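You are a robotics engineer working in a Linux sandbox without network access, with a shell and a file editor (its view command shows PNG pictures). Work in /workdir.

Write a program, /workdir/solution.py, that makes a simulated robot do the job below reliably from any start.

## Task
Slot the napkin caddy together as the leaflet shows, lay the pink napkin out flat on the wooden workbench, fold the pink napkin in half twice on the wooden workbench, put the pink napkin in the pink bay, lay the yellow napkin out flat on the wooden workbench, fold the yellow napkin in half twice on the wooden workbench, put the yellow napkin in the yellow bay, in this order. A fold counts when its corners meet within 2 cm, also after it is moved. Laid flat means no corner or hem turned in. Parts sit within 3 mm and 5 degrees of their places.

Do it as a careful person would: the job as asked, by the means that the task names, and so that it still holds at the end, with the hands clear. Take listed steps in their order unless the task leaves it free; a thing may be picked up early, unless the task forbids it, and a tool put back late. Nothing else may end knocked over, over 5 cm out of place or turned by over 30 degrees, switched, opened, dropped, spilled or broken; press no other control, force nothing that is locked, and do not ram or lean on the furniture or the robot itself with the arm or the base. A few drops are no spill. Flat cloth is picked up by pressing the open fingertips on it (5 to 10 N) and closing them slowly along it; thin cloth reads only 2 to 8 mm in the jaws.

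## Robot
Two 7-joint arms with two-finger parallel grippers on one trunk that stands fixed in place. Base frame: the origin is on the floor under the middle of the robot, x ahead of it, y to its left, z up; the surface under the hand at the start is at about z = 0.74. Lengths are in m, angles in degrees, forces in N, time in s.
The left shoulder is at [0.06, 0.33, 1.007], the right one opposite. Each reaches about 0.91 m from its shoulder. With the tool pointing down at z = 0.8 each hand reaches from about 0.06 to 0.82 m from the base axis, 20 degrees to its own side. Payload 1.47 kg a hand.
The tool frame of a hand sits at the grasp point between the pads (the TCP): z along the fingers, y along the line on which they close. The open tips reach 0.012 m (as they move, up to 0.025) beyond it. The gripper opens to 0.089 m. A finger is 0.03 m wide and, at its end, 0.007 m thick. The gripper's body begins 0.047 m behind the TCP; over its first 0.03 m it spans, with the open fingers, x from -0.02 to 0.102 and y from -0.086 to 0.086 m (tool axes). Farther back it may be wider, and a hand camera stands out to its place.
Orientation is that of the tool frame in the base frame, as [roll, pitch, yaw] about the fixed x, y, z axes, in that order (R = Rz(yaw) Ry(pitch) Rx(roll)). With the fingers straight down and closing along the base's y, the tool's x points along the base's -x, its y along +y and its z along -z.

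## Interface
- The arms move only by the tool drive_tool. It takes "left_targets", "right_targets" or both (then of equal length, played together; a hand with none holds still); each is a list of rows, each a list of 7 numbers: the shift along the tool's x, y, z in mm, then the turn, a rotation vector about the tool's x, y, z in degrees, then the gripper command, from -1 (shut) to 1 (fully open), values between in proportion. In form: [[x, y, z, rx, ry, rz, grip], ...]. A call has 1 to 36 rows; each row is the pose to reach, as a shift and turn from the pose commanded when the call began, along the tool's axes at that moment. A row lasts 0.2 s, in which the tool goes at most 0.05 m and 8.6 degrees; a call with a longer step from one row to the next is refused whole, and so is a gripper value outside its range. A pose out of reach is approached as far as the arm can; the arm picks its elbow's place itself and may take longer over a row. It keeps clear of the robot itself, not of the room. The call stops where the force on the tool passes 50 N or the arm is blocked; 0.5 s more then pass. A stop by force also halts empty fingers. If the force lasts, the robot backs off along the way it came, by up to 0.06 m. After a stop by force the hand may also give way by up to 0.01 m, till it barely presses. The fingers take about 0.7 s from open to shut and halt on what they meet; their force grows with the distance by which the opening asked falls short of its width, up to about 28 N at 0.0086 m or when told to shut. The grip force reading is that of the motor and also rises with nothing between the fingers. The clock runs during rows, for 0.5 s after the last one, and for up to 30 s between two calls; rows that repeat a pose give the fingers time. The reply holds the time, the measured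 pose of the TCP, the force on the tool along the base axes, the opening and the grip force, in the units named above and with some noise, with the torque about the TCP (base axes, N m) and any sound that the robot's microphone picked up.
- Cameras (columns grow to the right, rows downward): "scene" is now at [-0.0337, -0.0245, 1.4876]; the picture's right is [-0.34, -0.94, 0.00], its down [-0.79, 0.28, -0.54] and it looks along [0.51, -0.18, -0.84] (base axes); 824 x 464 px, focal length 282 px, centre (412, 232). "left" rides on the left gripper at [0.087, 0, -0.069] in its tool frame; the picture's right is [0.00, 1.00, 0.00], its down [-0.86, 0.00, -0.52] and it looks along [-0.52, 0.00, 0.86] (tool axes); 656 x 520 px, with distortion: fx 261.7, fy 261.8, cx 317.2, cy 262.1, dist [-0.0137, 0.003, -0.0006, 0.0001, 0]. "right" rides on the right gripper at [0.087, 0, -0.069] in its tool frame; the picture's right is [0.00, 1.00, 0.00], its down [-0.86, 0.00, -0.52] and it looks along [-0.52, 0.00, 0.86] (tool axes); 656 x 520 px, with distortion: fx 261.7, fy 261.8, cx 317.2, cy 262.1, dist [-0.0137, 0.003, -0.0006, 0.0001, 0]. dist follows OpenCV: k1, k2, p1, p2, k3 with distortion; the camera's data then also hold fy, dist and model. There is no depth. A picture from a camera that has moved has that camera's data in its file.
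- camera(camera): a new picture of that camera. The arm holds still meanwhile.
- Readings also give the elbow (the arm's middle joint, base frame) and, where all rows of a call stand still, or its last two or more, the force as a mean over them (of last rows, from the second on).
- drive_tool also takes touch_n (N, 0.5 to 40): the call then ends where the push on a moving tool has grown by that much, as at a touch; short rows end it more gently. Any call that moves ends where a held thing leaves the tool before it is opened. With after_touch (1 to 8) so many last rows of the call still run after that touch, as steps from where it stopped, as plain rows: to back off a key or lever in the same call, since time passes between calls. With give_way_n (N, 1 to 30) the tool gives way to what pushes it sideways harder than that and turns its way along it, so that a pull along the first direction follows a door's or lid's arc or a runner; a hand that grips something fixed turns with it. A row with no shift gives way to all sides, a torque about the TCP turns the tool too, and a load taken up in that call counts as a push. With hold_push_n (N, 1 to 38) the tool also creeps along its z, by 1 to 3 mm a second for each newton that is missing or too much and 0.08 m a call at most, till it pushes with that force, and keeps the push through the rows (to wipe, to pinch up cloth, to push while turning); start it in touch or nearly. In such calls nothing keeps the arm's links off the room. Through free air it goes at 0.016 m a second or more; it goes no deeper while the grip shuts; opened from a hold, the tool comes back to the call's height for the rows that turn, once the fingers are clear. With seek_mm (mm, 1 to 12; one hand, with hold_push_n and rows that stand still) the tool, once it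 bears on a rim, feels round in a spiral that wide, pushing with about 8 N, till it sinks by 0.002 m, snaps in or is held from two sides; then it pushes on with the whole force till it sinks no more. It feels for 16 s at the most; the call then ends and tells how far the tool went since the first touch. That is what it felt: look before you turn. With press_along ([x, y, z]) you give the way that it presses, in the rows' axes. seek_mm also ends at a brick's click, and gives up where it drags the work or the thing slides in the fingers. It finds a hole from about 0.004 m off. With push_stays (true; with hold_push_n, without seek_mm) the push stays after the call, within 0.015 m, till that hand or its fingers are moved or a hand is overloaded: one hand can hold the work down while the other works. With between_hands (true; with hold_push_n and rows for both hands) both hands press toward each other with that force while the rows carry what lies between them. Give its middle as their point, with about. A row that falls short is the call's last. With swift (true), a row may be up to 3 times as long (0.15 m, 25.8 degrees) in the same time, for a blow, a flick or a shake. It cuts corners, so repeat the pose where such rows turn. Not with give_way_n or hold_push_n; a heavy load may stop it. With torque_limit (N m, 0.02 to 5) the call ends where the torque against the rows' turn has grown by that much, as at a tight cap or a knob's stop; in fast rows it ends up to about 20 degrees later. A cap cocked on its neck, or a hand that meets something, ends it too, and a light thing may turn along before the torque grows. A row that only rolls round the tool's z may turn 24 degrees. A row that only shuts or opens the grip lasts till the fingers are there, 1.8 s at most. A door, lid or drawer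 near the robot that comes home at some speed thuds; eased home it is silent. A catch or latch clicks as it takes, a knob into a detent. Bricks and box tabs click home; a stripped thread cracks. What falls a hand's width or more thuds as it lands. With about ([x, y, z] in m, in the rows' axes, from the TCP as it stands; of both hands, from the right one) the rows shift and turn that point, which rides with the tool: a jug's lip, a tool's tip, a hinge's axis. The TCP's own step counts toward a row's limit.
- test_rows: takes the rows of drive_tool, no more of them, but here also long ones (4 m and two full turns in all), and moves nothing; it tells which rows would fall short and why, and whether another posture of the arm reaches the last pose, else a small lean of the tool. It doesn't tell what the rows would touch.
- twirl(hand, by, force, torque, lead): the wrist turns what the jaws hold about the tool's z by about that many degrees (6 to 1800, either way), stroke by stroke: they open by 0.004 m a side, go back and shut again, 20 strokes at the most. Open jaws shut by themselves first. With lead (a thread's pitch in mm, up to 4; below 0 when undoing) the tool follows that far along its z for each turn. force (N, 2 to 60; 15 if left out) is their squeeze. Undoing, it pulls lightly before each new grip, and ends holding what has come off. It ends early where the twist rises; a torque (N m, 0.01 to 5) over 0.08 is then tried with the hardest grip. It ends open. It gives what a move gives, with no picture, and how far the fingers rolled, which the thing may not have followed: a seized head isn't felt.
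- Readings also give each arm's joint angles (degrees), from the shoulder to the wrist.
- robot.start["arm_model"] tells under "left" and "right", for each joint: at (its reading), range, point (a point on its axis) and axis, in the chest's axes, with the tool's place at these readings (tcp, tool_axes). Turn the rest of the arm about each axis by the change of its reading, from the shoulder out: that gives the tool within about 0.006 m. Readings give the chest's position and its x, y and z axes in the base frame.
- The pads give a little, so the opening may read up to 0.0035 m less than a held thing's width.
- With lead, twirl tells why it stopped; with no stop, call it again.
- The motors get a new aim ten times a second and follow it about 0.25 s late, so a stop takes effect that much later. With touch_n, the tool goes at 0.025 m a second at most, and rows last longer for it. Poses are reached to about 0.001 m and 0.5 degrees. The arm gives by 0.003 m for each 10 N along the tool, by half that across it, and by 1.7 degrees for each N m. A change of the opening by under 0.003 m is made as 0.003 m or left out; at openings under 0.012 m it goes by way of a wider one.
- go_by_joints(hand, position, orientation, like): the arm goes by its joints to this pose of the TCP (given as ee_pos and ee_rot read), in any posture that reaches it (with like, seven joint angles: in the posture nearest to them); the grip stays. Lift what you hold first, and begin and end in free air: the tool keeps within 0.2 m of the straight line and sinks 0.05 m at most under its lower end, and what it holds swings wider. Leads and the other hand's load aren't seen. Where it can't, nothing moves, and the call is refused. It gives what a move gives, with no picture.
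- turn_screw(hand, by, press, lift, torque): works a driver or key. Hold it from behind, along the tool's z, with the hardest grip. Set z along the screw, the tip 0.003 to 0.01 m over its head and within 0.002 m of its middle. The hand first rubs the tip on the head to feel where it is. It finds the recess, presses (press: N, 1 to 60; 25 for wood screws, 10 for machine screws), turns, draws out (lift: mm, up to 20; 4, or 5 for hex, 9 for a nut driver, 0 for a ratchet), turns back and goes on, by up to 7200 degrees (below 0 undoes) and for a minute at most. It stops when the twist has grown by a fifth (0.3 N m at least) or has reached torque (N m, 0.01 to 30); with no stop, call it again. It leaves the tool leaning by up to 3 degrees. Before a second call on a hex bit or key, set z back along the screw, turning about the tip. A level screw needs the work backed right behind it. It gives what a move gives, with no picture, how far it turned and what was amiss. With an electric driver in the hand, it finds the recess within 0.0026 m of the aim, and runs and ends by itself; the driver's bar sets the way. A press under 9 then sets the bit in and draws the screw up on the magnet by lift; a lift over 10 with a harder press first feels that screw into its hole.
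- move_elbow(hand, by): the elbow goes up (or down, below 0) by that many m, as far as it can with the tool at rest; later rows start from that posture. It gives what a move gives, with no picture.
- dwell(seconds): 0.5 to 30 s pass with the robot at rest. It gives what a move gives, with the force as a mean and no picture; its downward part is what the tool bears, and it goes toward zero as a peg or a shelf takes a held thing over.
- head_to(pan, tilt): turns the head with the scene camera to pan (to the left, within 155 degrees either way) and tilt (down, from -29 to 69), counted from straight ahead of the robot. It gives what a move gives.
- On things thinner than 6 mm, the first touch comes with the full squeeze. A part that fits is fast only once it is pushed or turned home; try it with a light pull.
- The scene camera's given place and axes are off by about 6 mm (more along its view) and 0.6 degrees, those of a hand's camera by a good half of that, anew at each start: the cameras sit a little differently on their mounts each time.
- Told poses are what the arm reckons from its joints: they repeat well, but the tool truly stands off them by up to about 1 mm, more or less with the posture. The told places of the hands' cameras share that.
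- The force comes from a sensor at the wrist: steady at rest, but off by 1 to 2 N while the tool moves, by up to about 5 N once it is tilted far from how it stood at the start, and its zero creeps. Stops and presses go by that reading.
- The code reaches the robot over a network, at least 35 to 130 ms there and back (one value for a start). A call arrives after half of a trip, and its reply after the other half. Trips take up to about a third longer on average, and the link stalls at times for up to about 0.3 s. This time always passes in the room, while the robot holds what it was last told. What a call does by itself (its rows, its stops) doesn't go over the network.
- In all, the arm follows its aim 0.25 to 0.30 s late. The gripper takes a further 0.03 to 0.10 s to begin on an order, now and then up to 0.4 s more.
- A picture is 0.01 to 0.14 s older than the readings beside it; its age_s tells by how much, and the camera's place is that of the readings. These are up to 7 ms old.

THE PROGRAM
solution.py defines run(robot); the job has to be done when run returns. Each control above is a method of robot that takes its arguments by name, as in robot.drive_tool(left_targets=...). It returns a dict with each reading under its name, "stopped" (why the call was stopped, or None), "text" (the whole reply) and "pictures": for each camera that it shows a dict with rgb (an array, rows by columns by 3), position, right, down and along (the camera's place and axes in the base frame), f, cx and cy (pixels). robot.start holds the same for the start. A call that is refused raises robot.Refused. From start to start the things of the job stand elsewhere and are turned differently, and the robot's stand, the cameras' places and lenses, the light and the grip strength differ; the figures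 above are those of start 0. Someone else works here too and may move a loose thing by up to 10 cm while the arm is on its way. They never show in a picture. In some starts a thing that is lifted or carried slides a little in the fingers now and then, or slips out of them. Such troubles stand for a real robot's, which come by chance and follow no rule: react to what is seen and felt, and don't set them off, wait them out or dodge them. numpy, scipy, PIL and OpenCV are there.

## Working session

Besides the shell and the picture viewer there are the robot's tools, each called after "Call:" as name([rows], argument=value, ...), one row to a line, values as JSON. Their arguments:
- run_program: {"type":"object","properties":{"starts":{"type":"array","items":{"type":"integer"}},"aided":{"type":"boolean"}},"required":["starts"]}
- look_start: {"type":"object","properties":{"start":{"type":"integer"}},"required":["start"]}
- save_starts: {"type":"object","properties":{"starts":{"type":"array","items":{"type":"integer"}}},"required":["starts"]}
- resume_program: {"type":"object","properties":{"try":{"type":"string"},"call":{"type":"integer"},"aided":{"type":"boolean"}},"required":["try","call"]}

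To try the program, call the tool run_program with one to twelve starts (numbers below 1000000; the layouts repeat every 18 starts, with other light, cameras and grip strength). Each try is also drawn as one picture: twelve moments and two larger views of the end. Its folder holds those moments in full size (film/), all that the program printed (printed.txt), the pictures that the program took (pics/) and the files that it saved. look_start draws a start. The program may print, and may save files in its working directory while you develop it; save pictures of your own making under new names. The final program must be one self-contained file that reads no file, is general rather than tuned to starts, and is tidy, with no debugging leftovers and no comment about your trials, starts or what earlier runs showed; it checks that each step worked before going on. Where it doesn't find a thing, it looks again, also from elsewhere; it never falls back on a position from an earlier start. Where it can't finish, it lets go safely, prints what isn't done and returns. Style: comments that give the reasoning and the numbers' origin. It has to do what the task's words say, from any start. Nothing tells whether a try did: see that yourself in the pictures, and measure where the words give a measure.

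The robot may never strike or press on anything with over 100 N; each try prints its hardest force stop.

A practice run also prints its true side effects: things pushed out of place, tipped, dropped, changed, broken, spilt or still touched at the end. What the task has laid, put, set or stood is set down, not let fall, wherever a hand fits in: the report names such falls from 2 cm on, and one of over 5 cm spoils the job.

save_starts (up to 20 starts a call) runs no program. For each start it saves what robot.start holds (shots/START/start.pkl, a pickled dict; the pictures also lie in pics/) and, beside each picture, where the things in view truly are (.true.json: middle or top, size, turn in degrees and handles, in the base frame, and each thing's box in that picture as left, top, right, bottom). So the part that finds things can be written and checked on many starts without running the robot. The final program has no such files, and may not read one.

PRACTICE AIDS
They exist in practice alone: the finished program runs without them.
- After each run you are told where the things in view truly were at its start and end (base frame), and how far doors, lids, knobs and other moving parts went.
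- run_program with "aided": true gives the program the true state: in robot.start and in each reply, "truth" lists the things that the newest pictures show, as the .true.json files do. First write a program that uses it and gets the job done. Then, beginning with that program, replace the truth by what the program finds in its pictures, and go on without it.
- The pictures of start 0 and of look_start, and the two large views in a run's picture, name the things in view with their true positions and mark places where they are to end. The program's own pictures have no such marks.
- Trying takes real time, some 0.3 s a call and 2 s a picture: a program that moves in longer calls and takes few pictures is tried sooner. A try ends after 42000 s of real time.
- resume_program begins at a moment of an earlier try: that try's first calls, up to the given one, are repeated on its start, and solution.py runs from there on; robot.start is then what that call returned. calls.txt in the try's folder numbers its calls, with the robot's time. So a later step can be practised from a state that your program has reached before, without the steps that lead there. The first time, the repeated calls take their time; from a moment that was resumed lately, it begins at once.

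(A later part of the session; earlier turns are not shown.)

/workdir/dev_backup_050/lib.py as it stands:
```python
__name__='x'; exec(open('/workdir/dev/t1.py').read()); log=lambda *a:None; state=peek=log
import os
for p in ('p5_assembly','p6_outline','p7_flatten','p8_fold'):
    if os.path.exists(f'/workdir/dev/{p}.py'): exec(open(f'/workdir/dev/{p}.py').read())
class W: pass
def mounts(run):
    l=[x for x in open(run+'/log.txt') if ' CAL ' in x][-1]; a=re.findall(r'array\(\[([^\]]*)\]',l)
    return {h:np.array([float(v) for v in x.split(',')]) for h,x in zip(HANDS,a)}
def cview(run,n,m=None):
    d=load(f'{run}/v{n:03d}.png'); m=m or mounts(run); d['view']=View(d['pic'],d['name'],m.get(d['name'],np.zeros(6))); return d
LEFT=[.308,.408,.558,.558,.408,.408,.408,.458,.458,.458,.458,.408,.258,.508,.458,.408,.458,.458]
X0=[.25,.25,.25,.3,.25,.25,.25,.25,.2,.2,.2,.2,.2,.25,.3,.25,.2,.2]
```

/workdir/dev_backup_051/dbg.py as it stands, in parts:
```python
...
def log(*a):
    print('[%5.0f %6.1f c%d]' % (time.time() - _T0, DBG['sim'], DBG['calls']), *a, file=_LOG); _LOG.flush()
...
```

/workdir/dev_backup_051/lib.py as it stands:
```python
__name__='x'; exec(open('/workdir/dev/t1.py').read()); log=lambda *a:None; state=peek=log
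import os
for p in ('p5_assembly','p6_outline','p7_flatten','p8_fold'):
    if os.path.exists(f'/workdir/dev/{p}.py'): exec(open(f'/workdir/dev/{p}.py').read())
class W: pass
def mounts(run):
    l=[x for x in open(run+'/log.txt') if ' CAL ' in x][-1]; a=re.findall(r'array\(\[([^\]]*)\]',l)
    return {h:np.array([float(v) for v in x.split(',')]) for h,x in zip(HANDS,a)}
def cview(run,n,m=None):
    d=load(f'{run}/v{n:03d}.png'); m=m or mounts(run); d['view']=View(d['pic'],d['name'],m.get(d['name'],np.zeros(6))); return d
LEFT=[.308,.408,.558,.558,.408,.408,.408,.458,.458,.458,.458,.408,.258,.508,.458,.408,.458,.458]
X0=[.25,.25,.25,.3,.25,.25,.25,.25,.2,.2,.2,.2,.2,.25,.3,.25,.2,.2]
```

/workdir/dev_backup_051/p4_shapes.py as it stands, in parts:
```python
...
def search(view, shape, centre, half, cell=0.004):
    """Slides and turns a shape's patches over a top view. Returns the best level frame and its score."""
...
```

```bash
cd /workdir && cat dev/corners.py && cat dev/ctrace.py && cat dev/f4.py && python3 dev/corners.py runs/052_* 2>&1 | head -80
```

```text
import sys,re,ast,numpy as np
# corners.py runs : history of the 4 corners (A far-left, B far-right, C near-left, D near-right at FLAT): heights, and offsets in the stack
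for r in sys.argv[1:]:
    rec={}; bay=''
    for l in open(r+'/log.txt'):
        m=re.search(r'STATE (\w+) open ([\d.]+) top ([\d.]+) d \[[^\]]*\] (\[\[.*\]\])',l)
        if ' BAY ' in l: a=[float(x) for x in re.findall(r'-?[\d.]+(?:e-?\d+)?',l.split('BAY')[1])]; bay='yaw%.0f roll%.0f'%(a[7],a[9])
        if not m: continue
        t=m.group(1); c=np.array(ast.literal_eval(m.group(4)))*1000
        if t=='peek': rec.setdefault('peek',[]).append(c); continue
        if t=='FLAT':
            rec={}; far=np.argsort(-c[:,0]); order=sorted(far[:2],key=lambda i:-c[i,1])+sorted(far[2:],key=lambda i:-c[i,1])
        rec[t]=c
        if t=='INBAY':
            def h(k,z=741): return '/'.join('%d'%round(v-z) for v in rec[k][order,2])
            def sp(k): c=rec[k]; return max(np.linalg.norm(a-b) for a in c for b in c)
            def sh(k): c=rec[k][:,:2]; return max(np.linalg.norm(a-b) for a in c for b in c)
            o=(c[order,:2]-np.median(c[:,:2],0)).round().astype(int).tolist()
            print(r[-6:],'flat',h('FLAT'),'f1',h('FOLD1'),'f2',h('FOLD2'),'%.0f'%sp('FOLD2'),'| held',['%.0f'%max(np.linalg.norm(a-b) for a in p for b in p) for p in rec.get('peek',[])],'| bay',h('INBAY',749),str(o).replace(' ',''),'3D %.0f 2D %.0f'%(sp('INBAY'),sh('INBAY')),bay)
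import sys,re,ast,numpy as np
# ctrace.py runs : A,C,(B) relative to D per picture, in the napkin's own axes (u: toward far at fold 1, v: toward the fold-2 free end), heights
f=lambda v:','.join('%d'%round(x) for x in v)
for r in sys.argv[1:]:
    stage=None
    for l in open(r+'/log.txt'):
        if ' pic v' in l: pic=int(l.split('pic v')[1][:3])
        if 'SPOILT' in l: stage=None; print(' SPOILT',end='')
        m=re.search(r'STATE (\w+).* d \[[^\]]*\] (\[\[.*\]\])',l)
        if not m: continue
        t=m.group(1); c=np.array(ast.literal_eval(m.group(2)))*1000
        if t=='FLAT':
            far=np.argsort(-c[:,0]); o=sorted(far[:2],key=lambda i:-c[i,1])+sorted(far[2:],key=lambda i:-c[i,1]); stage=1
            print('\n'+r[-3:],'v%d'%pic,'flat z',f(c[o,2]-741),end='')
        elif stage and t in('seen','INBAY'):
            A,B,C,D=c[o]
            if np.linalg.norm(C-D)>100: print(' | C-A',f(C-A),'D-B',f(D-B),'zC',round(C[2]-741),end='')
            else: print(' || C',f(C-D),'A',f(A-D),'B',f(B-D),end='')
            if t=='INBAY': stage=None
print()
exec(open('/workdir/dev/lib.py').read())
import ast
f=lambda v:','.join('%d'%round(x) for x in v)
num=lambda s:[float(x) for x in re.findall(r'-?\d+\.?\d*(?:e-?\d+)?',s)]
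X=[]
for r in sys.argv[1:]:
    stage=None; hist=[]; w=W(); w.caddy=Frame.level((5,5),0,0); act=''
    for l in open(r+'/log.txt'):
        if ' pic v' in l: pic=int(l.split('pic v')[1][:3])
        if ' SPACE ' in l: sp=Space(*num(l.split('SPACE')[1].replace('float64',''))[:4])
        if ' TWO ' in l: act+=l.split(' TWO ')[1][0]
        if ' ONE ' in l: act+='1'
        if ' IRON ' in l: act+='i'
        m=re.search(r'STATE (\w+).* d \[[^\]]*\] (\[\[.*\]\])',l)
        if not m: continue
        t=m.group(1); c=np.array(ast.literal_eval(m.group(2)))*1000
        if t=='FLAT':
            far=np.argsort(-c[:,0]); o=sorted(far[:2],key=lambda i:-c[i,1])+sorted(far[2:],key=lambda i:-c[i,1]); stage=1; F=c[o]; p0=pic
        elif stage and t=='seen':
            stage=None; G=c[o]; d=cview(r,p0); col=[k for k in('pink','yellow') if thing(d,k+' napkin') and np.abs(np.array(thing(d,k+' napkin')['own_corners'])[o]*1000-F).max()<1][0]
            ol=napkin_in(w,d['view'],col,sp,F.mean(0)[:2]/1000,0.25); R=Rectangle(ol,0); Q=(ol.rectangle()[0]-R.middle)@np.column_stack([R.ahead,R.left])*1000
            pred=(Q[Q[:,0]<0,1].mean()-Q[Q[:,0]>0,1].mean())
            side=lambda a:[np.median(b[b*s>0])*1000 for b in [R.points[np.abs(R.points[:,0]-a)<0.008,1]] for s in (1,-1)]
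            p2=np.mean(side(-0.11))-np.mean(side(0.11))
            tr=(G[2]-G[0])[:2]@R.left,(G[3]-G[1])[:2]@R.left
            if max(np.abs(tr))<22: X.append((pred,p2,np.mean(tr)))
            print(r[-3:],'v%d'%p0,'pred %.0f %.0f true %s |'%(pred,p2,f(tr)),' '.join((a if len(a)<3 else 'i%d'%len(a))+':'+f(h[o,2]-741) for a,h in hist[-4:]))
            hist=[]
        elif t=='seen': hist.append((act,c)); act=''
X=np.array(X); print(X.mean(0),np.corrcoef(X.T)[2],np.std(X[:,2]),np.std(X[:,2]-X[:,0]),np.std(X[:,2]-X[:,1]))
art109 flat 9/10/0/4 f1 0/7/0/4 f2 4/2/14/1 13 | held ['12', '31'] | bay 4/6/0/12 [[4,0],[-4,-2],[10,6],[-10,0]] 3D 24 2D 21 yaw-0 roll-16
art109 flat 10/9/0/0 f1 1/0/0/0 f2 4/0/7/0 10 | held ['9', '17'] | bay 4/0/8/0 [[0,0],[0,0],[-5,4],[6,-2]] 3D 15 2D 13 yaw-180 roll16
art110 flat 8/3/2/3 f1 3/5/0/0 f2 4/4/6/0 6 | held ['6', '23'] | bay 4/6/0/10 [[2,-3],[-2,0],[6,1],[-6,0]] 3D 16 2D 12 yaw-0 roll-16
art110 flat 3/8/1/0 f1 8/10/0/0 f2 2/1/12/0 14 | held ['10', '16'] | bay 2/1/9/0 [[2,2],[1,-2],[-1,10],[-1,-4]] 3D 17 2D 14 yaw-180 roll16
art111 flat 7/14/0/5 f1 2/4/0/4 f2 3/0/8/0 10 | held ['6', '23'] | bay 1/9/0/7 [[5,0],[-6,-4],[5,0],[-5,4]] 3D 15 2D 12 yaw0 roll-16
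art111 flat 9/10/0/0 f1 1/2/0/0 f2 5/1/18/0 23 | held ['13', '27'] | bay 3/0/16/0 [[-2,2],[-1,-2],[1,20],[2,-4]] 3D 29 2D 24 yaw-180 roll16
art112 flat 9/0/1/6 f1 0/9/3/6 f2 4/3/26/6 32 | held ['30', '37'] | bay 0/4/-1/4 [[4,-11],[-9,7],[-2,12],[2,-7]] 3D 24 2D 24 yaw-2 roll-16
art112 flat 2/9/0/0 f1 11/1/0/0 f2 3/1/11/0 20 | held ['18', '22'] | bay 3/0/6/0 [[4,-2],[-6,2],[2,18],[-2,-4]] 3D 23 2D 22 yaw-182 roll16
art113 flat 12/10/0/9 f1 0/7/0/6 f2 4/3/10/2 10 | held ['7', '20'] | bay 2/5/0/5 [[5,-1],[-5,0],[6,5],[-9,0]] 3D 17 2D 16 yaw-0 roll-16
art113 flat 9/8/0/7 f1 0/2/0/6 f2 11/0/23/4 31 | held ['30', '25'] | bay 9/0/18/4 [[0,-2],[-4,2],[0,26],[6,-8]] 3D 38 2D 36 yaw-180 roll16
art114 flat 11/11/6/0 f1 0/0/0/0 f2 3/0/3/0 10 | held ['6', '18'] | bay 1/6/0/13 [[3,-3],[-2,1],[2,-1],[-7,5]] 3D 18 2D 13 yaw-0 roll-16
art114 flat 0/0/11/5 f1 10/9/9/5 f2 7/8/9/4 18 | held ['19', '20'] | bay 7/7/7/3 [[0,-5],[10,9],[-4,5],[0,-6]] 3D 18 2D 17 yaw-180 roll16
art115 flat 10/14/0/11 f1 6/2/0/1 f2 4/0/12/0 13 | held ['4', '17'] | bay 4/9/0/6 [[1,0],[-1,0],[2,-2],[-12,0]] 3D 15 2D 14 yaw0 roll-16
art115 flat 10/9/0/0 f1 3/1/0/0 f2 2/1/9/0 17 | held ['18', '21'] | bay 2/0/7/0 [[0,-1],[0,1],[-2,19],[1,-4]] 3D 24 2D 23 yaw-180 roll16
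art117 flat 11/17/10/0 f1 5/0/4/0 f2 5/0/12/0 14 | held ['10', '27'] | bay 1/7/2/11 [[0,-2],[0,1],[6,6],[-4,-1]] 3D 16 2D 13 yaw2 roll-16
art117 flat 10/2/0/0 f1 0/1/0/0 f2 7/0/7/0 11 | held ['10', '18'] | bay 7/1/7/0 [[2,-1],[-4,-1],[-2,5],[8,1]] 3D 14 2D 12 yaw-178 roll16
art118 flat 0/1/0/13 f1 19/5/0/1 f2 2/3/21/0 28 | held ['27', '28'] | bay 3/6/0/5 [[-9,22],[7,-2],[7,2],[-7,-2]] 3D 28 2D 28 yaw0 roll-16
art118 flat 10/11/0/0 f1 0/0/0/0 f2 4/0/5/0 13 | held ['15', '17'] | bay 3/0/4/0 [[-1,0],[1,0],[-4,16],[3,-2]] 3D 21 2D 20 yaw-180 roll16
art119 flat 5/9/6/14 f1 12/6/5/5 f2 2/1/7/0 19 | held ['16', '13'] | bay 2/0/9/0 [[0,10],[-2,-5],[0,3],[0,-3]] 3D 15 2D 15 yaw-176 roll16
art119 flat 10/7/0/0 f1 4/5/0/0 f2 7/5/15/0 22 | held ['20', '33'] | bay 0/3/-1/9 [[4,1],[-2,-1],[2,12],[-5,-2]] 3D 19 2D 16 yaw4 roll-16
```

```bash
cd /workdir; ls runs | tail -15; ls runs/052_108 | head -20; cat dev/lg.sh; grep -n "GRIP\|side \|divider\|tray\|held\|caught\|down\|top \|FAILED" runs/052_108/log.txt | cut -c1-200 | tail -30
```

```text
051_start95
051_start98
051_start99
052_start108
052_start109
052_start110
052_start111
052_start112
052_start113
052_start114
052_start115
052_start116
052_start117
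052_start118
052_start119
#!/bin/bash
awk -v a=$2 -v b=$3 '{match($0,/c[0-9]+\]/); c=substr($0,RSTART+1,RLENGTH-2)+0; if(c>=a&&c<=b) print}' /workdir/runs/${1/_/_start}/log.txt | grep -vE "'hand'|pic v" | sed -e 's/^\[[^c]*c/c/' -e 's/array//g' -e 's/np.float64//g' -e 's/\b0\.\([0-9]\)/.\1/g' -e 's/, / /g' | cut -c1-${4:-200}ls: cannot access 'runs/052_108': No such file or directory
grep: runs/052_108/log.txt: No such file or directory
```

```bash
cd /workdir && ls runs/052_start108 | head -12; n=$(grep -n "GRIP divider" runs/052_start108/log.txt | head -1 | cut -d: -f1); tail -n +$n runs/052_start108/log.txt | sed -e 's/^\[[^c]*c/c/' -e 's/array//g' -e 's/np.float64//g' -e 's/\b0\.\([0-9]\)/.\1/g' -e 's/, / /g' | cut -c1-220 | head -50
```

```text
calls.txt
film
film.png
log.txt
pics
printed.txt
solution.py
v001.pkl
v001.png
v002.pkl
v002.png
v003.pkl
c166] GRIP divider right 180 10
c167]     r[.7346 -.1472 .8903][-180.0 -10.1 82.7] F[.5 .0 .3] o0.0300 j7=-70 
c168]    pic v032 right
c168] divider [ .7341 -.1488  .746 ] 82.41529357285714 28 28
c169]     r[.7343 -.1482 .891][-180.0 -10.2 82.2] F[.5 -.1 .1] o0.0300 j7=-70 
c170]    {'touch_n': 8} r[.7342 -.1486 .8501][-180.0 -10.1 82.3] F[.2 .1 .2] o0.0300 j7=-70 
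c171]     r[.7339 -.1485 .8513][-180.0 -10.2 82.3] F[.39 -.13 .41] o0.0081 j7=-70 
c172]     r[.734 -.1484 .8713][-180.0 -10.2 82.2] F[.3 -.1 -.7] o0.0081 j7=-70 
c173]     r[.4044 -.4512 .899][-179.8 -10.1 90.0] F[.53 -.06 -.88] o0.0081 j7=-120 
c174]    pic v033 right
c174] base [ .4  -.65  0.  ] .10154694223677999
c174] held [-1.   -1.17  0.  ] [ 0.   -0.   -.02] 49 10
c175]     r[.4735 -.3903 .8908][179.9 -10.0 90.0] F[.49 -.55 -.03] o0.0081 j7=-111 
c176]     r[.4738 -.3904 .8874][179.9 -9.8 90.0] F[.45 -.68 -.76] o0.0081 j7=-111 
c177]     r[.4737 -.3906 .885][179.9 -9.9 90.0] F[.35 -.5 -.68] o0.0081 j7=-111 
c178]     r[.4736 -.3906 .8827][179.9 -9.9 90.0] F[.37 -.34 -.7] o0.0081 j7=-111 
c179]    {'touch_n': 8} r[.4745 -.3904 .8614][179.9 -9.9 89.9] F[.4 .1 .2] o0.0081 j7=-112 stopped in row 9 (right hand): the force on the tool changed by as much as was asked; the commanded pose now lies on the row's li
c179] down [ 1.4633 -.6032  8.1     .0239 -.3    -.1     0.    ]
c180]     r[.402 -.4504 .8977][180.0 -10.4 90.0] F[.69 -.11 -.79] o0.0081 j7=-121 
c181]    pic v034 right
c181] base [-.16  .03  0.  ] -.14500523208117413
c181] held [ .01  .29 -0.  ] [0.   0.   .21] 45 10
c182]     r[.4734 -.3897 .8905][180.0 -10.4 89.6] F[1.14 -.15 -.22] o0.0081 j7=-111 
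c183]     r[.473 -.3897 .8869][180.0 -10.4 89.6] F[.83 -.17 -.61] o0.0081 j7=-111 
c184]     r[.4731 -.3897 .8858][180.0 -10.4 89.6] F[.67 -.03 -.58] o0.0081 j7=-111 
c185]     r[.4733 -.3897 .8835][180.0 -10.4 89.6] F[.68 .12 -.72] o0.0081 j7=-111 
c186]    {'touch_n': 8} r[.4738 -.3893 .861][180.0 -10.2 89.5] F[.6 -.4 .1] o0.0081 j7=-111 stopped in row 9 (right hand): the force on the tool changed by as much as was asked; the commanded pose now lies on the row's l
c186] down [ .6209  .4672  7.7    -.0161  0.     -0.      0.    ]
c187]    {'hold_push_n': 12 'press_along': [-.1770847403195833 4.3021142204224816e-16 .9841956079692418]} r[.4749 -.3893 .8609][179.7 -10.2 89.7] F[-.62 1.9 9.36] o0.0081 j7=-112 
c188]     r[.7328 -.1479 .874][-179.6 -10.6 81.8] F[-.17 -.13 5.14] o0.0081 j7=-70 
c189]    {'touch_n': 8} r[.7326 -.1485 .874][-180.0 -10.7 81.8] F[.3 .3 .5] o0.0081 j7=-70 stopped in row 4 (right hand): the force on the tool changed by as much as was asked; the commanded pose now lies on the row's li
c190]     r[.7316 -.1486 .8739][-179.9 -10.1 81.7] F[.47 -.06 .2] o0.0303 j7=-70 
c191]     r[.7318 -.1484 .9293][-179.6 -10.3 82.1] F[.4 .0 -.2] o0.0303 j7=-70 
c192]    {'hand': 'right' 'position': [.4744577282146021 -.3217847332861896 .9531977238019026] 'orientation': [-180.0 -13.000000000000005 -90.16906554959363] 'like': [(1.1355524257933924) 20 0 100 0 70 (91.304617975387)]
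c193]     r[.4744 -.322 .9532][-180.0 -12.9 -90.3] F[.65 .03 .12] o0.0888 j7=105 
c194]    pic v035 right
c195]    {'hand': 'right' 'position': [.6759386849959108 -.22037109474902045 .9931977238019026] 'orientation': [-179.99999999999997 -13.000000000000005 90.00000000000003] 'like': [(10.092202218637674) 20 0 100 0 70 (-79.
c196]     r[.6756 -.221 .9938][179.8 -13.2 90.1] F[.37 -.01 .01] o0.0888 j7=-84 
c197]    pic v036 right
c197] tray [ .6739 -.1411  .746 ] -8.0 1.0966933
c198]     r[.7238 -.2183 .9227][-179.9 -13.3 81.9] F[.5 -.3 .1] o0.0888 j7=-77 
c199]    pic v037 right
c199] divider [ .7215 -.1523  .746 ] 87.34720949144828 19 0
c200]    {'hand': 'right' 'position': [.27 -.55 1.0] 'orientation': [180.0 .0 70.00000000000003] 'like': [(-46.332219853869645) 20 0 100 0 70 (-116.33221985386965)]} r[.269 -.5497 1.0001][179.7 -.1 70.0] F[.7 .0 .1] o0.0
c201]     r[.27 -.5502 .9998][179.9 -.1 70.0] F[.55 .01 .12] o0.0888 j7=-115 
c202]    pic v038 scene
c203]    {'hand': 'right' 'position': [.6300000000000001 -.22424857288658878 .9931977238019026] 'orientation': [-179.99999999999997 -13.000000000000005 90.00000000000003] 'like': [(10.510511824738739) 20 0 100 0 70 (-79.
c204]     r[.6301 -.2268 .9938][179.9 -13.4 90.0] F[.54 .08 .0] o0.0888 j7=-88 
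c205]    pic v039 right
c205] tray [ .672 -.141  .746] -7.0 1.0976698
```

```bash
cd /workdir && python3 dev/ctrace.py runs/052_start1{09,10,11,12,13,14,15,17,18,19} | cut -c1-260
```

```text
109 v48 flat z 9,10,0,4 | C-A 1,2,0 D-B 4,2,-3 zC 0 | C-A 1,1,-2 D-B 4,1,-2 zC -5 || C 0,-1,13 A -3,-2,3 B -3,-2,1 || C 3,2,13 A -2,3,3 B -1,3,0 || C 3,2,13 A -2,2,4 B -2,2,1 || C 4,5,11 A -2,4,3 B -1,3,0 || C 20,6,-12 A 14,-1,-8 B 6,-3,-6
109 v65 flat z 10,9,0,0 | C-A -1,3,-1 D-B 4,3,0 zC 0 | C-A -2,2,-3 D-B 4,2,0 zC -11 || C -7,-1,7 A -2,-3,4 B -3,-2,0 || C -2,8,11 A -3,3,8 B -2,4,0 || C -11,6,8 A -6,2,4 B -6,2,0
110 v51 flat z 8,3,2,3 | C-A 0,1,-3 D-B -1,-1,-5 zC 0 | C-A -1,-1,-3 D-B -1,-1,-5 zC -9 || C 1,-1,6 A 2,-3,4 B 1,2,4 || C 0,2,11 A -3,0,8 B 1,1,7 || C 12,1,-10 A 8,-3,-6 B 3,0,-4
110 v73 flat z 3,8,1,0 | C-A -1,-2,-8 D-B -2,-5,-10 zC 0 | C-A -1,-8,-12 D-B -1,-5,-10 zC -12 || C 4,7,12 A 4,2,2 B 0,4,1 || C 8,-2,13 A 3,-3,3 B 4,0,1 || C 0,14,9 A 3,5,2 B 2,2,1
111 v46 flat z 7,14,0,5 | C-A 4,3,-2 D-B 3,3,0 zC 0 | C-A 3,-3,-9 D-B 2,3,0 zC -14 || C 0,-6,8 A -4,-4,3 B -1,-5,0 || C -5,2,12 A -5,4,5 B -5,0,0 || C -5,1,11 A -4,4,5 B -5,0,-1 || C 10,-3,-7 A 10,-4,-6 B -1,-7,2
111 v64 flat z 9,10,0,0 | C-A 1,-6,-1 D-B 4,-6,-2 zC 0 | C-A 1,-10,-4 D-B 4,-6,-2 zC -11 || C 4,14,18 A -1,2,5 B -2,4,1 || C 15,4,28 A 2,8,13 B 4,6,5 || C -1,24,16 A -4,6,3 B -3,2,0
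112 v58 flat z 9,0,1,6 | C-A -1,-8,3 D-B -13,-14,-3 zC 3 | C-A -2,-5,5 D-B -13,-15,-3 zC -6 || C 10,15,20 A 5,-7,-2 B 13,15,-3 || C 14,-9,22 A -7,-6,1 B 14,-14,0 || C 14,-6,22 A -6,-5,4 B 15,-14,2 || C 22,-18,14 A -6,-5,4 B 15,-13,1 || C -4,19,-5 A 2,-4,-4 B -
112 v75 flat z 2,9,0,0 | C-A 0,-12,-11 D-B 3,-7,-1 zC 0 | C-A -1,-12,-14 D-B 3,-7,-1 zC -3 || C 8,15,11 A 8,-2,3 B -3,7,1 || C 15,-5,18 A -2,-6,8 B 7,4,3 || C 3,22,6 A 6,3,3 B -5,6,0
113 v49 flat z 12,10,0,9 | C-A 1,-6,0 D-B 2,-1,-1 zC 0 | C-A 0,-6,0 D-B 3,-2,-1 zC -5 || C -1,3,8 A -2,-5,2 B -1,2,1 || C 3,2,8 A -5,3,1 B 1,1,0 || C 15,5,-5 A 14,-1,-3 B 4,0,0
113 v64 flat z 9,8,0,7 | C-A 2,-13,0 D-B 11,-13,4 zC 0 | C-A 1,-12,4 D-B 10,-13,4 zC -2 || C 1,25,19 A -6,1,7 B -10,13,-4 || C 24,2,21 A 0,6,7 B 13,8,-6 || C 27,4,18 A 0,7,6 B 12,7,-7 || C -6,35,14 A -6,6,5 B -10,11,-4
114 v44 flat z 0,15,0,0 | C-A -35,70,-13 D-B -17,40,-20 zC 0 SPOILT
114 v49 flat z 11,11,6,0 | C-A 6,-3,0 D-B 2,4,0 zC 0 | C-A 5,-2,1 D-B 2,3,0 zC -3 || C 2,-6,3 A -4,-9,3 B -2,-5,0 || C -5,1,11 A -9,6,11 B -4,2,0 || C 9,-6,-13 A 10,-8,-12 B 5,-4,-7
114 v78 flat z 0,0,11,5 | C-A 0,0,-1 D-B -11,-14,-4 zC 9 | C-A -1,0,-1 D-B -11,-13,-4 zC 9 || C 3,2,5 A 2,-2,3 B 11,14,4 || C 5,-2,4 A -1,-2,2 B 13,-10,7 || C -4,11,4 A -1,1,4 B 9,15,4
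115 v45 flat z 10,14,0,11 | C-A 1,3,-6 D-B 3,3,-1 zC 0 | C-A 2,-2,-11 D-B 2,3,-1 zC -11 || C 2,-3,12 A -2,-2,4 B -3,-3,0 || C -2,-1,13 A -2,2,6 B -2,3,0 || C 14,-2,-6 A 13,-1,-2 B 11,0,3
115 v60 flat z 10,9,0,0 | C-A -1,-10,-3 D-B 1,-8,-1 zC 0 | C-A -2,-11,-1 D-B 1,-7,-1 zC -5 || C 2,14,9 A 3,-1,2 B -1,7,1 || C 17,0,14 A 0,-1,7 B 8,1,1 || C -3,23,7 A -1,3,2 B -1,5,0
117 v45 flat z 11,17,10,0 | C-A 1,-3,-1 D-B 6,-5,0 zC 4 | C-A 1,-3,0 D-B 5,-6,0 zC -7 || C 2,5,12 A -3,0,5 B -5,4,0 || C 4,6,14 A -1,8,11 B 3,7,2 || C 11,7,-9 A 4,-1,-10 B 5,2,-4
117 v60 flat z 10,2,0,0 | C-A 2,3,0 D-B 5,5,-1 zC 0 | C-A 2,1,-2 D-B 6,6,-1 zC -11 || C -5,-6,7 A -4,-7,7 B -6,-5,0 || C -5,7,9 A -7,5,9 B -5,6,0 || C -11,4,7 A -6,-2,7 B -12,-2,1
118 v43 flat z 0,1,0,13 | C-A -2,15,-19 D-B 4,-2,-4 zC 0 | C-A 1,7,-23 D-B 3,-3,-4 zC -8 || C 4,8,21 A 15,22,2 B -4,2,3 || C 7,-3,19 A 23,-14,3 B 2,5,3 || C 14,3,-5 A -2,23,-2 B 14,0,1
118 v59 flat z 10,11,0,0 | C-A 4,-8,0 D-B 3,-3,0 zC 0 | C-A 3,-7,2 D-B 3,-3,0 zC -5 || C 0,12,5 A -1,0,4 B -2,3,0 || C 13,2,10 A 0,3,7 B 4,3,0 || C -7,19,4 A -4,3,3 B -2,2,0
119 v56 flat z 5,9,6,14 | C-A 5,19,-7 D-B 2,5,-1 zC 5 | C-A 4,19,-8 D-B 1,5,-1 zC 4 || C 10,-5,7 A 12,10,2 B -1,-4,1 || C -3,-9,7 A 11,-11,3 B -4,1,0 || C -1,6,9 A 0,13,2 B -2,-2,0
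119 v71 flat z 10,7,0,0 | C-A 4,-9,-4 D-B 4,-4,-5 zC 0 | C-A 4,-11,-8 D-B 4,-4,-5 zC -7 || C 7,15,15 A 1,-2,7 B -2,3,5 || C 15,-2,17 A -1,2,6 B 4,4,4 || C 7,14,-10 A 9,3,-9 B 3,1,-6
```

```bash
cd /workdir && cat > dev/uvw.py <<'EOF'
import sys,re,ast,numpy as np
# uvw.py runs : B,A,C relative to D in napkin axes (u hem normal out, v free end out, w stack up) at FOLD2, overhang, hand-over, in bay held, in bay
f=lambda v:','.join('%d'%round(x) for x in v)
s=np.sqrt(.5); ALL={}
for r in sys.argv[1:]:
    rec=None
    for l in open(r+'/log.txt'):
        if ' BAY ' in l: a=[float(x) for x in re.findall(r'-?[\d.]+(?:e-?\d+)?',l.split('BAY')[1])]; yaw,roll=a[7],a[9]
        if ' FACE ' in l: face=float(l.split('FACE')[1])
        if ' pic v' in l: pic=int(l.split('pic v')[1][:3])
        m=re.search(r'STATE (\w+).* d \[[^\]]*\] (\[\[.*\]\])',l)
        if not m: continue
        t=m.group(1); c=np.array(ast.literal_eval(m.group(2)))*1000
        if t=='FLAT':
            far=np.argsort(-c[:,0]); o=sorted(far[:2],key=lambda i:-c[i,1])+sorted(far[2:],key=lambda i:-c[i,1]); rec=None
        if t=='FOLD2': rec={'f2':(c[o],(-1,0,0),(0,-1,0))}
        elif rec is None: continue
        elif t=='seen': rec['edge']=(c[o],(0,1,0),(-1,0,0))
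        elif t=='peek' and 'over' not in rec: rec['over']=(c[o],(0,s,s),(0,-s,s))
        elif t in('peek','INBAY'):
            u=np.array([np.cos(np.radians(yaw)),np.sin(np.radians(yaw)),0]); v=-np.sign(roll)*np.array([np.sin(np.radians(yaw)),-np.cos(np.radians(yaw)),0])
            rec['held' if t=='peek' else 'bay']=(c[o],u,v)
            if t=='INBAY':
                fl=np.cross(u,v)[2]<0
                print(r[-3:],'v%d'%pic,'FLIP' if fl else 'same','%.1f'%(face*1000),end=' ')
                for k,(cc,u,v) in rec.items():
                    M=np.array([u,v,np.cross(u,v)]); d=(cc[[1,0,2]]-cc[3])@M.T
                    print('|',k,' '.join(f(x) for x in d),end=' '); ALL.setdefault((fl,k),[]).append(d)
                print(); rec=None
for k,v in sorted(ALL.items(),key=lambda kv:kv[0][0]): print(k,len(v),'median B A C',' '.join(f(x) for x in np.median(v,0)))
EOF
python3 dev/uvw.py runs/052_start1{09,10,11,12,13,14,15,17,18,19} runs/051_start{91,93,95,98,101,106} | cut -c1-220
```

```text
109 v58 FLIP 3.6 | f2 3,2,1 3,2,3 0,1,13 | edge 3,1,0 4,2,3 5,-4,11 | over 6,1,1 8,-1,1 10,-7,2 | held 4,5,0 10,8,3 13,14,25 | bay 6,3,6 14,1,8 20,-6,12 
109 v73 same 3.2 | f2 3,2,0 2,3,4 7,1,7 | edge 4,2,0 3,3,8 8,2,11 | over 4,-1,0 3,0,1 8,-1,1 | held 6,0,-1 7,-7,3 13,-10,2 | bay 6,-2,0 6,-2,4 11,-6,8 
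110 v59 FLIP 3.2 | f2 -1,-2,4 -2,3,4 -1,1,6 | edge 1,-1,7 0,3,8 2,0,11 | over -3,-1,0 -3,1,1 1,-3,1 | held 4,5,5 9,11,6 13,14,13 | bay 3,0,4 8,3,6 12,-1,10 
110 v81 same 3.2 | f2 0,-4,1 -4,-2,2 -4,-7,12 | edge 0,-4,1 -3,-3,3 -2,-8,13 | over -1,-6,1 -3,-4,1 -1,-10,2 | held -2,-5,-1 -2,-6,-1 2,-16,-2 | bay -2,-2,1 -3,-5,2 0,-14,9 
111 v55 FLIP 3.1 | f2 1,5,0 4,4,3 0,6,8 | edge 0,5,-1 4,4,5 1,5,11 | over 1,6,1 3,3,1 2,2,2 | held 2,0,-3 11,11,4 9,17,10 | bay -1,7,-2 10,4,6 10,3,7 
111 v72 same 3.1 | f2 2,-4,1 1,-2,5 -4,-14,18 | edge 6,-4,5 8,-2,13 4,-15,28 | over 4,-5,1 2,-5,1 1,-13,2 | held 3,0,-2 5,-5,0 3,-26,-5 | bay 3,-2,0 4,-6,3 1,-24,16 
112 v68 FLIP 3.7 | f2 -13,-15,-3 -5,7,-2 -10,-15,20 | edge -13,-15,1 -5,6,4 -18,-22,14 | over -9,-18,1 -4,2,2 -16,-25,3 | held -9,-7,19 2,9,9 -6,-4,36 | bay -11,-14,0 2,4,4 -5,-19,5 
112 v83 same 3.7 | f2 3,-7,1 -8,2,3 -8,-15,11 | edge 4,-7,3 -6,2,8 -5,-15,18 | over 4,-7,1 -6,0,1 -5,-18,1 | held 7,-5,-4 -1,-12,4 1,-20,-9 | bay 5,-6,0 -6,-3,3 -2,-22,6 
113 v57 FLIP 3.2 | f2 1,-2,1 2,5,2 1,-3,8 | edge 1,-1,0 3,5,1 2,-3,8 | over 3,0,1 4,3,1 4,-4,2 | held 5,0,2 11,6,3 14,7,12 | bay 4,0,0 14,1,3 15,-5,5 
113 v73 same 3.2 | f2 10,-13,-4 6,-1,7 -1,-25,19 | edge 7,-12,-7 7,0,6 4,-27,18 | over 11,-11,0 6,-4,1 6,-30,1 | held 9,5,-13 7,-6,0 8,-18,-15 | bay 10,-11,-4 6,-6,5 6,-35,14 
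114 v57 FLIP 3.6 | f2 2,5,0 4,9,3 -2,6,3 | edge 2,4,0 6,9,11 1,5,11 | over 3,1,0 3,6,1 -1,4,1 | held 4,10,3 6,16,4 7,15,6 | bay 5,4,7 10,8,12 9,6,13 
114 v86 same 3.2 | f2 -11,-14,4 -2,2,3 -3,-2,5 | edge -10,-13,7 -2,1,2 -2,-5,4 | over -7,-17,1 1,0,1 4,-9,1 | held -7,-9,-14 2,-1,2 6,-5,-7 | bay -9,-15,4 1,-1,4 4,-11,4 
115 v53 FLIP 3.2 | f2 3,3,0 2,2,4 -2,3,12 | edge 3,2,0 2,2,6 -1,2,13 | over 4,0,1 2,1,1 2,2,2 | held 10,0,1 10,7,2 9,14,4 | bay 11,0,-3 13,1,2 14,2,6 
115 v68 same 3.2 | f2 1,-7,1 -3,1,2 -2,-14,9 | edge 1,-8,1 -1,0,7 0,-17,14 | over 0,-8,0 0,-1,1 0,-18,1 | held 1,-3,-5 2,-5,2 3,-18,-11 | bay 1,-5,0 1,-3,2 3,-23,7 
117 v53 FLIP 3.0 | f2 5,-4,0 3,0,5 -2,-5,12 | edge 7,-3,2 8,1,11 6,-4,14 | over 6,-7,0 4,-4,1 3,-10,1 | held 7,12,7 6,17,7 12,17,17 | bay 5,-2,4 4,1,10 11,-7,9 
117 v68 same 3.0 | f2 6,5,0 4,7,7 5,6,7 | edge 6,5,0 5,7,9 7,5,9 | over 7,7,1 5,8,1 7,3,2 | held 13,-5,4 8,-11,11 11,-12,7 | bay 12,1,1 6,2,7 11,-4,7 
118 v51 FLIP 3.2 | f2 4,-2,3 -15,-22,2 -4,-8,21 | edge 5,-2,3 -14,-23,3 -3,-7,19 | over 7,-3,2 -9,-25,1 6,-9,2 | held 14,6,7 -1,-7,27 13,9,15 | bay 14,0,-1 -2,-23,2 14,-3,5 
118 v67 same 3.2 | f2 2,-3,0 1,0,4 0,-12,5 | edge 3,-4,0 3,0,7 2,-13,10 | over 1,-4,1 1,-4,1 1,-15,2 | held 2,-1,-2 4,-4,1 7,-12,-10 | bay 2,-2,0 4,-3,3 7,-19,4 
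119 v64 same 3.6 | f2 1,4,1 -12,-10,2 -10,5,7 | edge 1,4,0 -11,-11,3 -9,3,7 | over 1,5,1 -8,-9,1 -6,1,2 | held 2,1,4 -1,-5,-7 1,-9,5 | bay 2,2,0 -1,-13,2 1,-6,9 
119 v79 FLIP 3.1 | f2 2,-3,5 -1,2,7 -7,-15,15 | edge 4,-4,4 2,1,6 -2,-15,17 | over 4,-5,0 1,-1,1 -5,-19,1 | held 4,9,7 10,15,11 5,15,29 | bay 3,-1,6 9,-2,9 8,-13,10 
t91 v61 FLIP 2.9 | f2 2,-1,0 2,4,3 1,-3,7 | edge 2,-1,0 3,3,4 2,-4,9 | over 4,-1,0 3,0,1 4,-5,1 | held 4,8,2 9,14,4 13,18,18 | bay 4,1,2 9,1,6 14,-6,6 
t91 v96 same 3.3 | f2 -2,-2,1 -1,3,3 -4,-4,16 | edge -3,-2,1 -1,2,2 -3,-4,15 | over 0,-1,0 1,0,1 -1,-6,1 | held -1,-1,-1 3,-3,2 -2,-16,1 | bay -2,-1,1 3,-2,4 -4,-14,16 
t93 v57 FLIP 3.1 | f2 4,-5,2 1,-2,4 1,-5,5 | edge 4,-5,2 2,-2,8 3,-6,9 | over 3,-4,0 -1,-1,1 1,-7,1 | held 4,13,6 0,13,4 12,13,16 | bay 6,1,10 2,4,12 13,-4,12 
t93 v92 same 4.1 | f2 0,-2,1 -4,-2,1 -7,-2,14 | edge 0,-2,1 0,-1,9 -3,-1,24 | over 1,-3,1 -4,-1,1 -25,-27,11 | held -3,-1,1 -2,-7,0 -19,-31,-7 | bay 0,-1,1 -2,-6,2 -20,-28,17 
t95 v64 FLIP 3.2 | f2 0,2,5 -2,-2,8 -3,-2,14 | edge 2,1,5 2,-2,11 2,-4,16 | over 1,1,1 0,-6,1 0,-6,2 | held 3,10,2 4,15,13 8,17,16 | bay 2,5,11 6,0,14 9,-1,16 
t95 v79 same 3.2 | f2 7,8,3 5,2,3 8,8,4 | edge 11,8,6 9,2,10 12,8,10 | over 12,8,0 12,2,0 15,6,1 | held 11,1,9 11,-2,7 16,-1,9 | bay 9,6,2 10,0,3 15,-1,4 
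t98 v52 FLIP 3.2 | f2 3,-5,0 3,0,5 -2,-3,6 | edge 2,-5,0 3,-1,5 -2,-4,6 | over 6,-6,1 5,-5,1 1,-8,2 | held 7,0,2 15,7,6 12,8,14 | bay 9,-1,-1 17,-1,3 15,-5,4 
t98 v69 same 3.2 | f2 2,8,1 3,5,8 2,10,10 | edge 1,9,0 7,6,6 6,10,14 | over 4,5,0 5,4,1 4,7,1 | held 5,1,10 8,-6,10 10,-7,10 | bay 3,7,1 5,0,8 6,-2,8 
101 v75 same 3.1 | f2 -2,4,1 -1,2,6 -6,1,15 | edge -3,4,1 1,2,9 -2,-3,20 | over -3,0,0 0,-1,1 4,-5,1 | held -1,-1,3 5,-5,2 7,-16,2 | bay -1,0,1 5,-6,7 3,-14,17 
101 v90 FLIP 3.7 | f2 2,1,0 3,-3,1 2,-3,9 | edge 4,2,1 5,-3,2 11,-5,14 | over 4,-4,1 5,-6,1 7,-8,2 | held 7,4,2 9,8,7 14,14,16 | bay 7,0,2 10,-3,0 16,-6,8 
106 v59 FLIP 3.5 | f2 0,-3,1 -15,-3,2 1,-1,10 | edge 0,-3,2 -14,-3,5 3,-1,14 | over 2,-4,1 -7,-1,1 7,-6,2 | held 3,3,3 -1,3,2 15,14,16 | bay 4,-2,1 -1,3,2 17,-6,4 
106 v75 same 3.2 | f2 2,-3,1 0,6,2 -3,0,2 | edge 1,-2,0 1,7,3 -3,0,5 | over 4,-3,0 3,4,1 -1,-4,1 | held 3,0,-1 2,-3,10 -54,-41,9 | bay 3,-1,0 4,2,3 4,-8,3 
(np.False_, 'f2') 16 median B A C 2,-2,1 0,2,3 -3,-2,10
(np.False_, 'edge') 16 median B A C 1,-2,1 1,2,7 -1,-4,14
(np.False_, 'over') 16 median B A C 2,-3,1 1,-1,1 1,-8,1
(np.False_, 'held') 16 median B A C 3,-1,-1 4,-5,2 5,-16,0
(np.False_, 'bay') 16 median B A C 3,-1,0 4,-3,3 4,-14,8
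(np.True_, 'f2') 16 median B A C 2,-2,0 2,2,3 -2,-3,10
(np.True_, 'edge') 16 median B A C 2,-1,1 2,2,5 2,-4,12
(np.True_, 'over') 16 median B A C 3,-2,1 2,-1,1 2,-6,2
(np.True_, 'held') 16 median B A C 4,5,2 9,10,5 12,14,16
(np.True_, 'bay') 16 median B A C 5,0,2 9,1,6 14,-5,8
```

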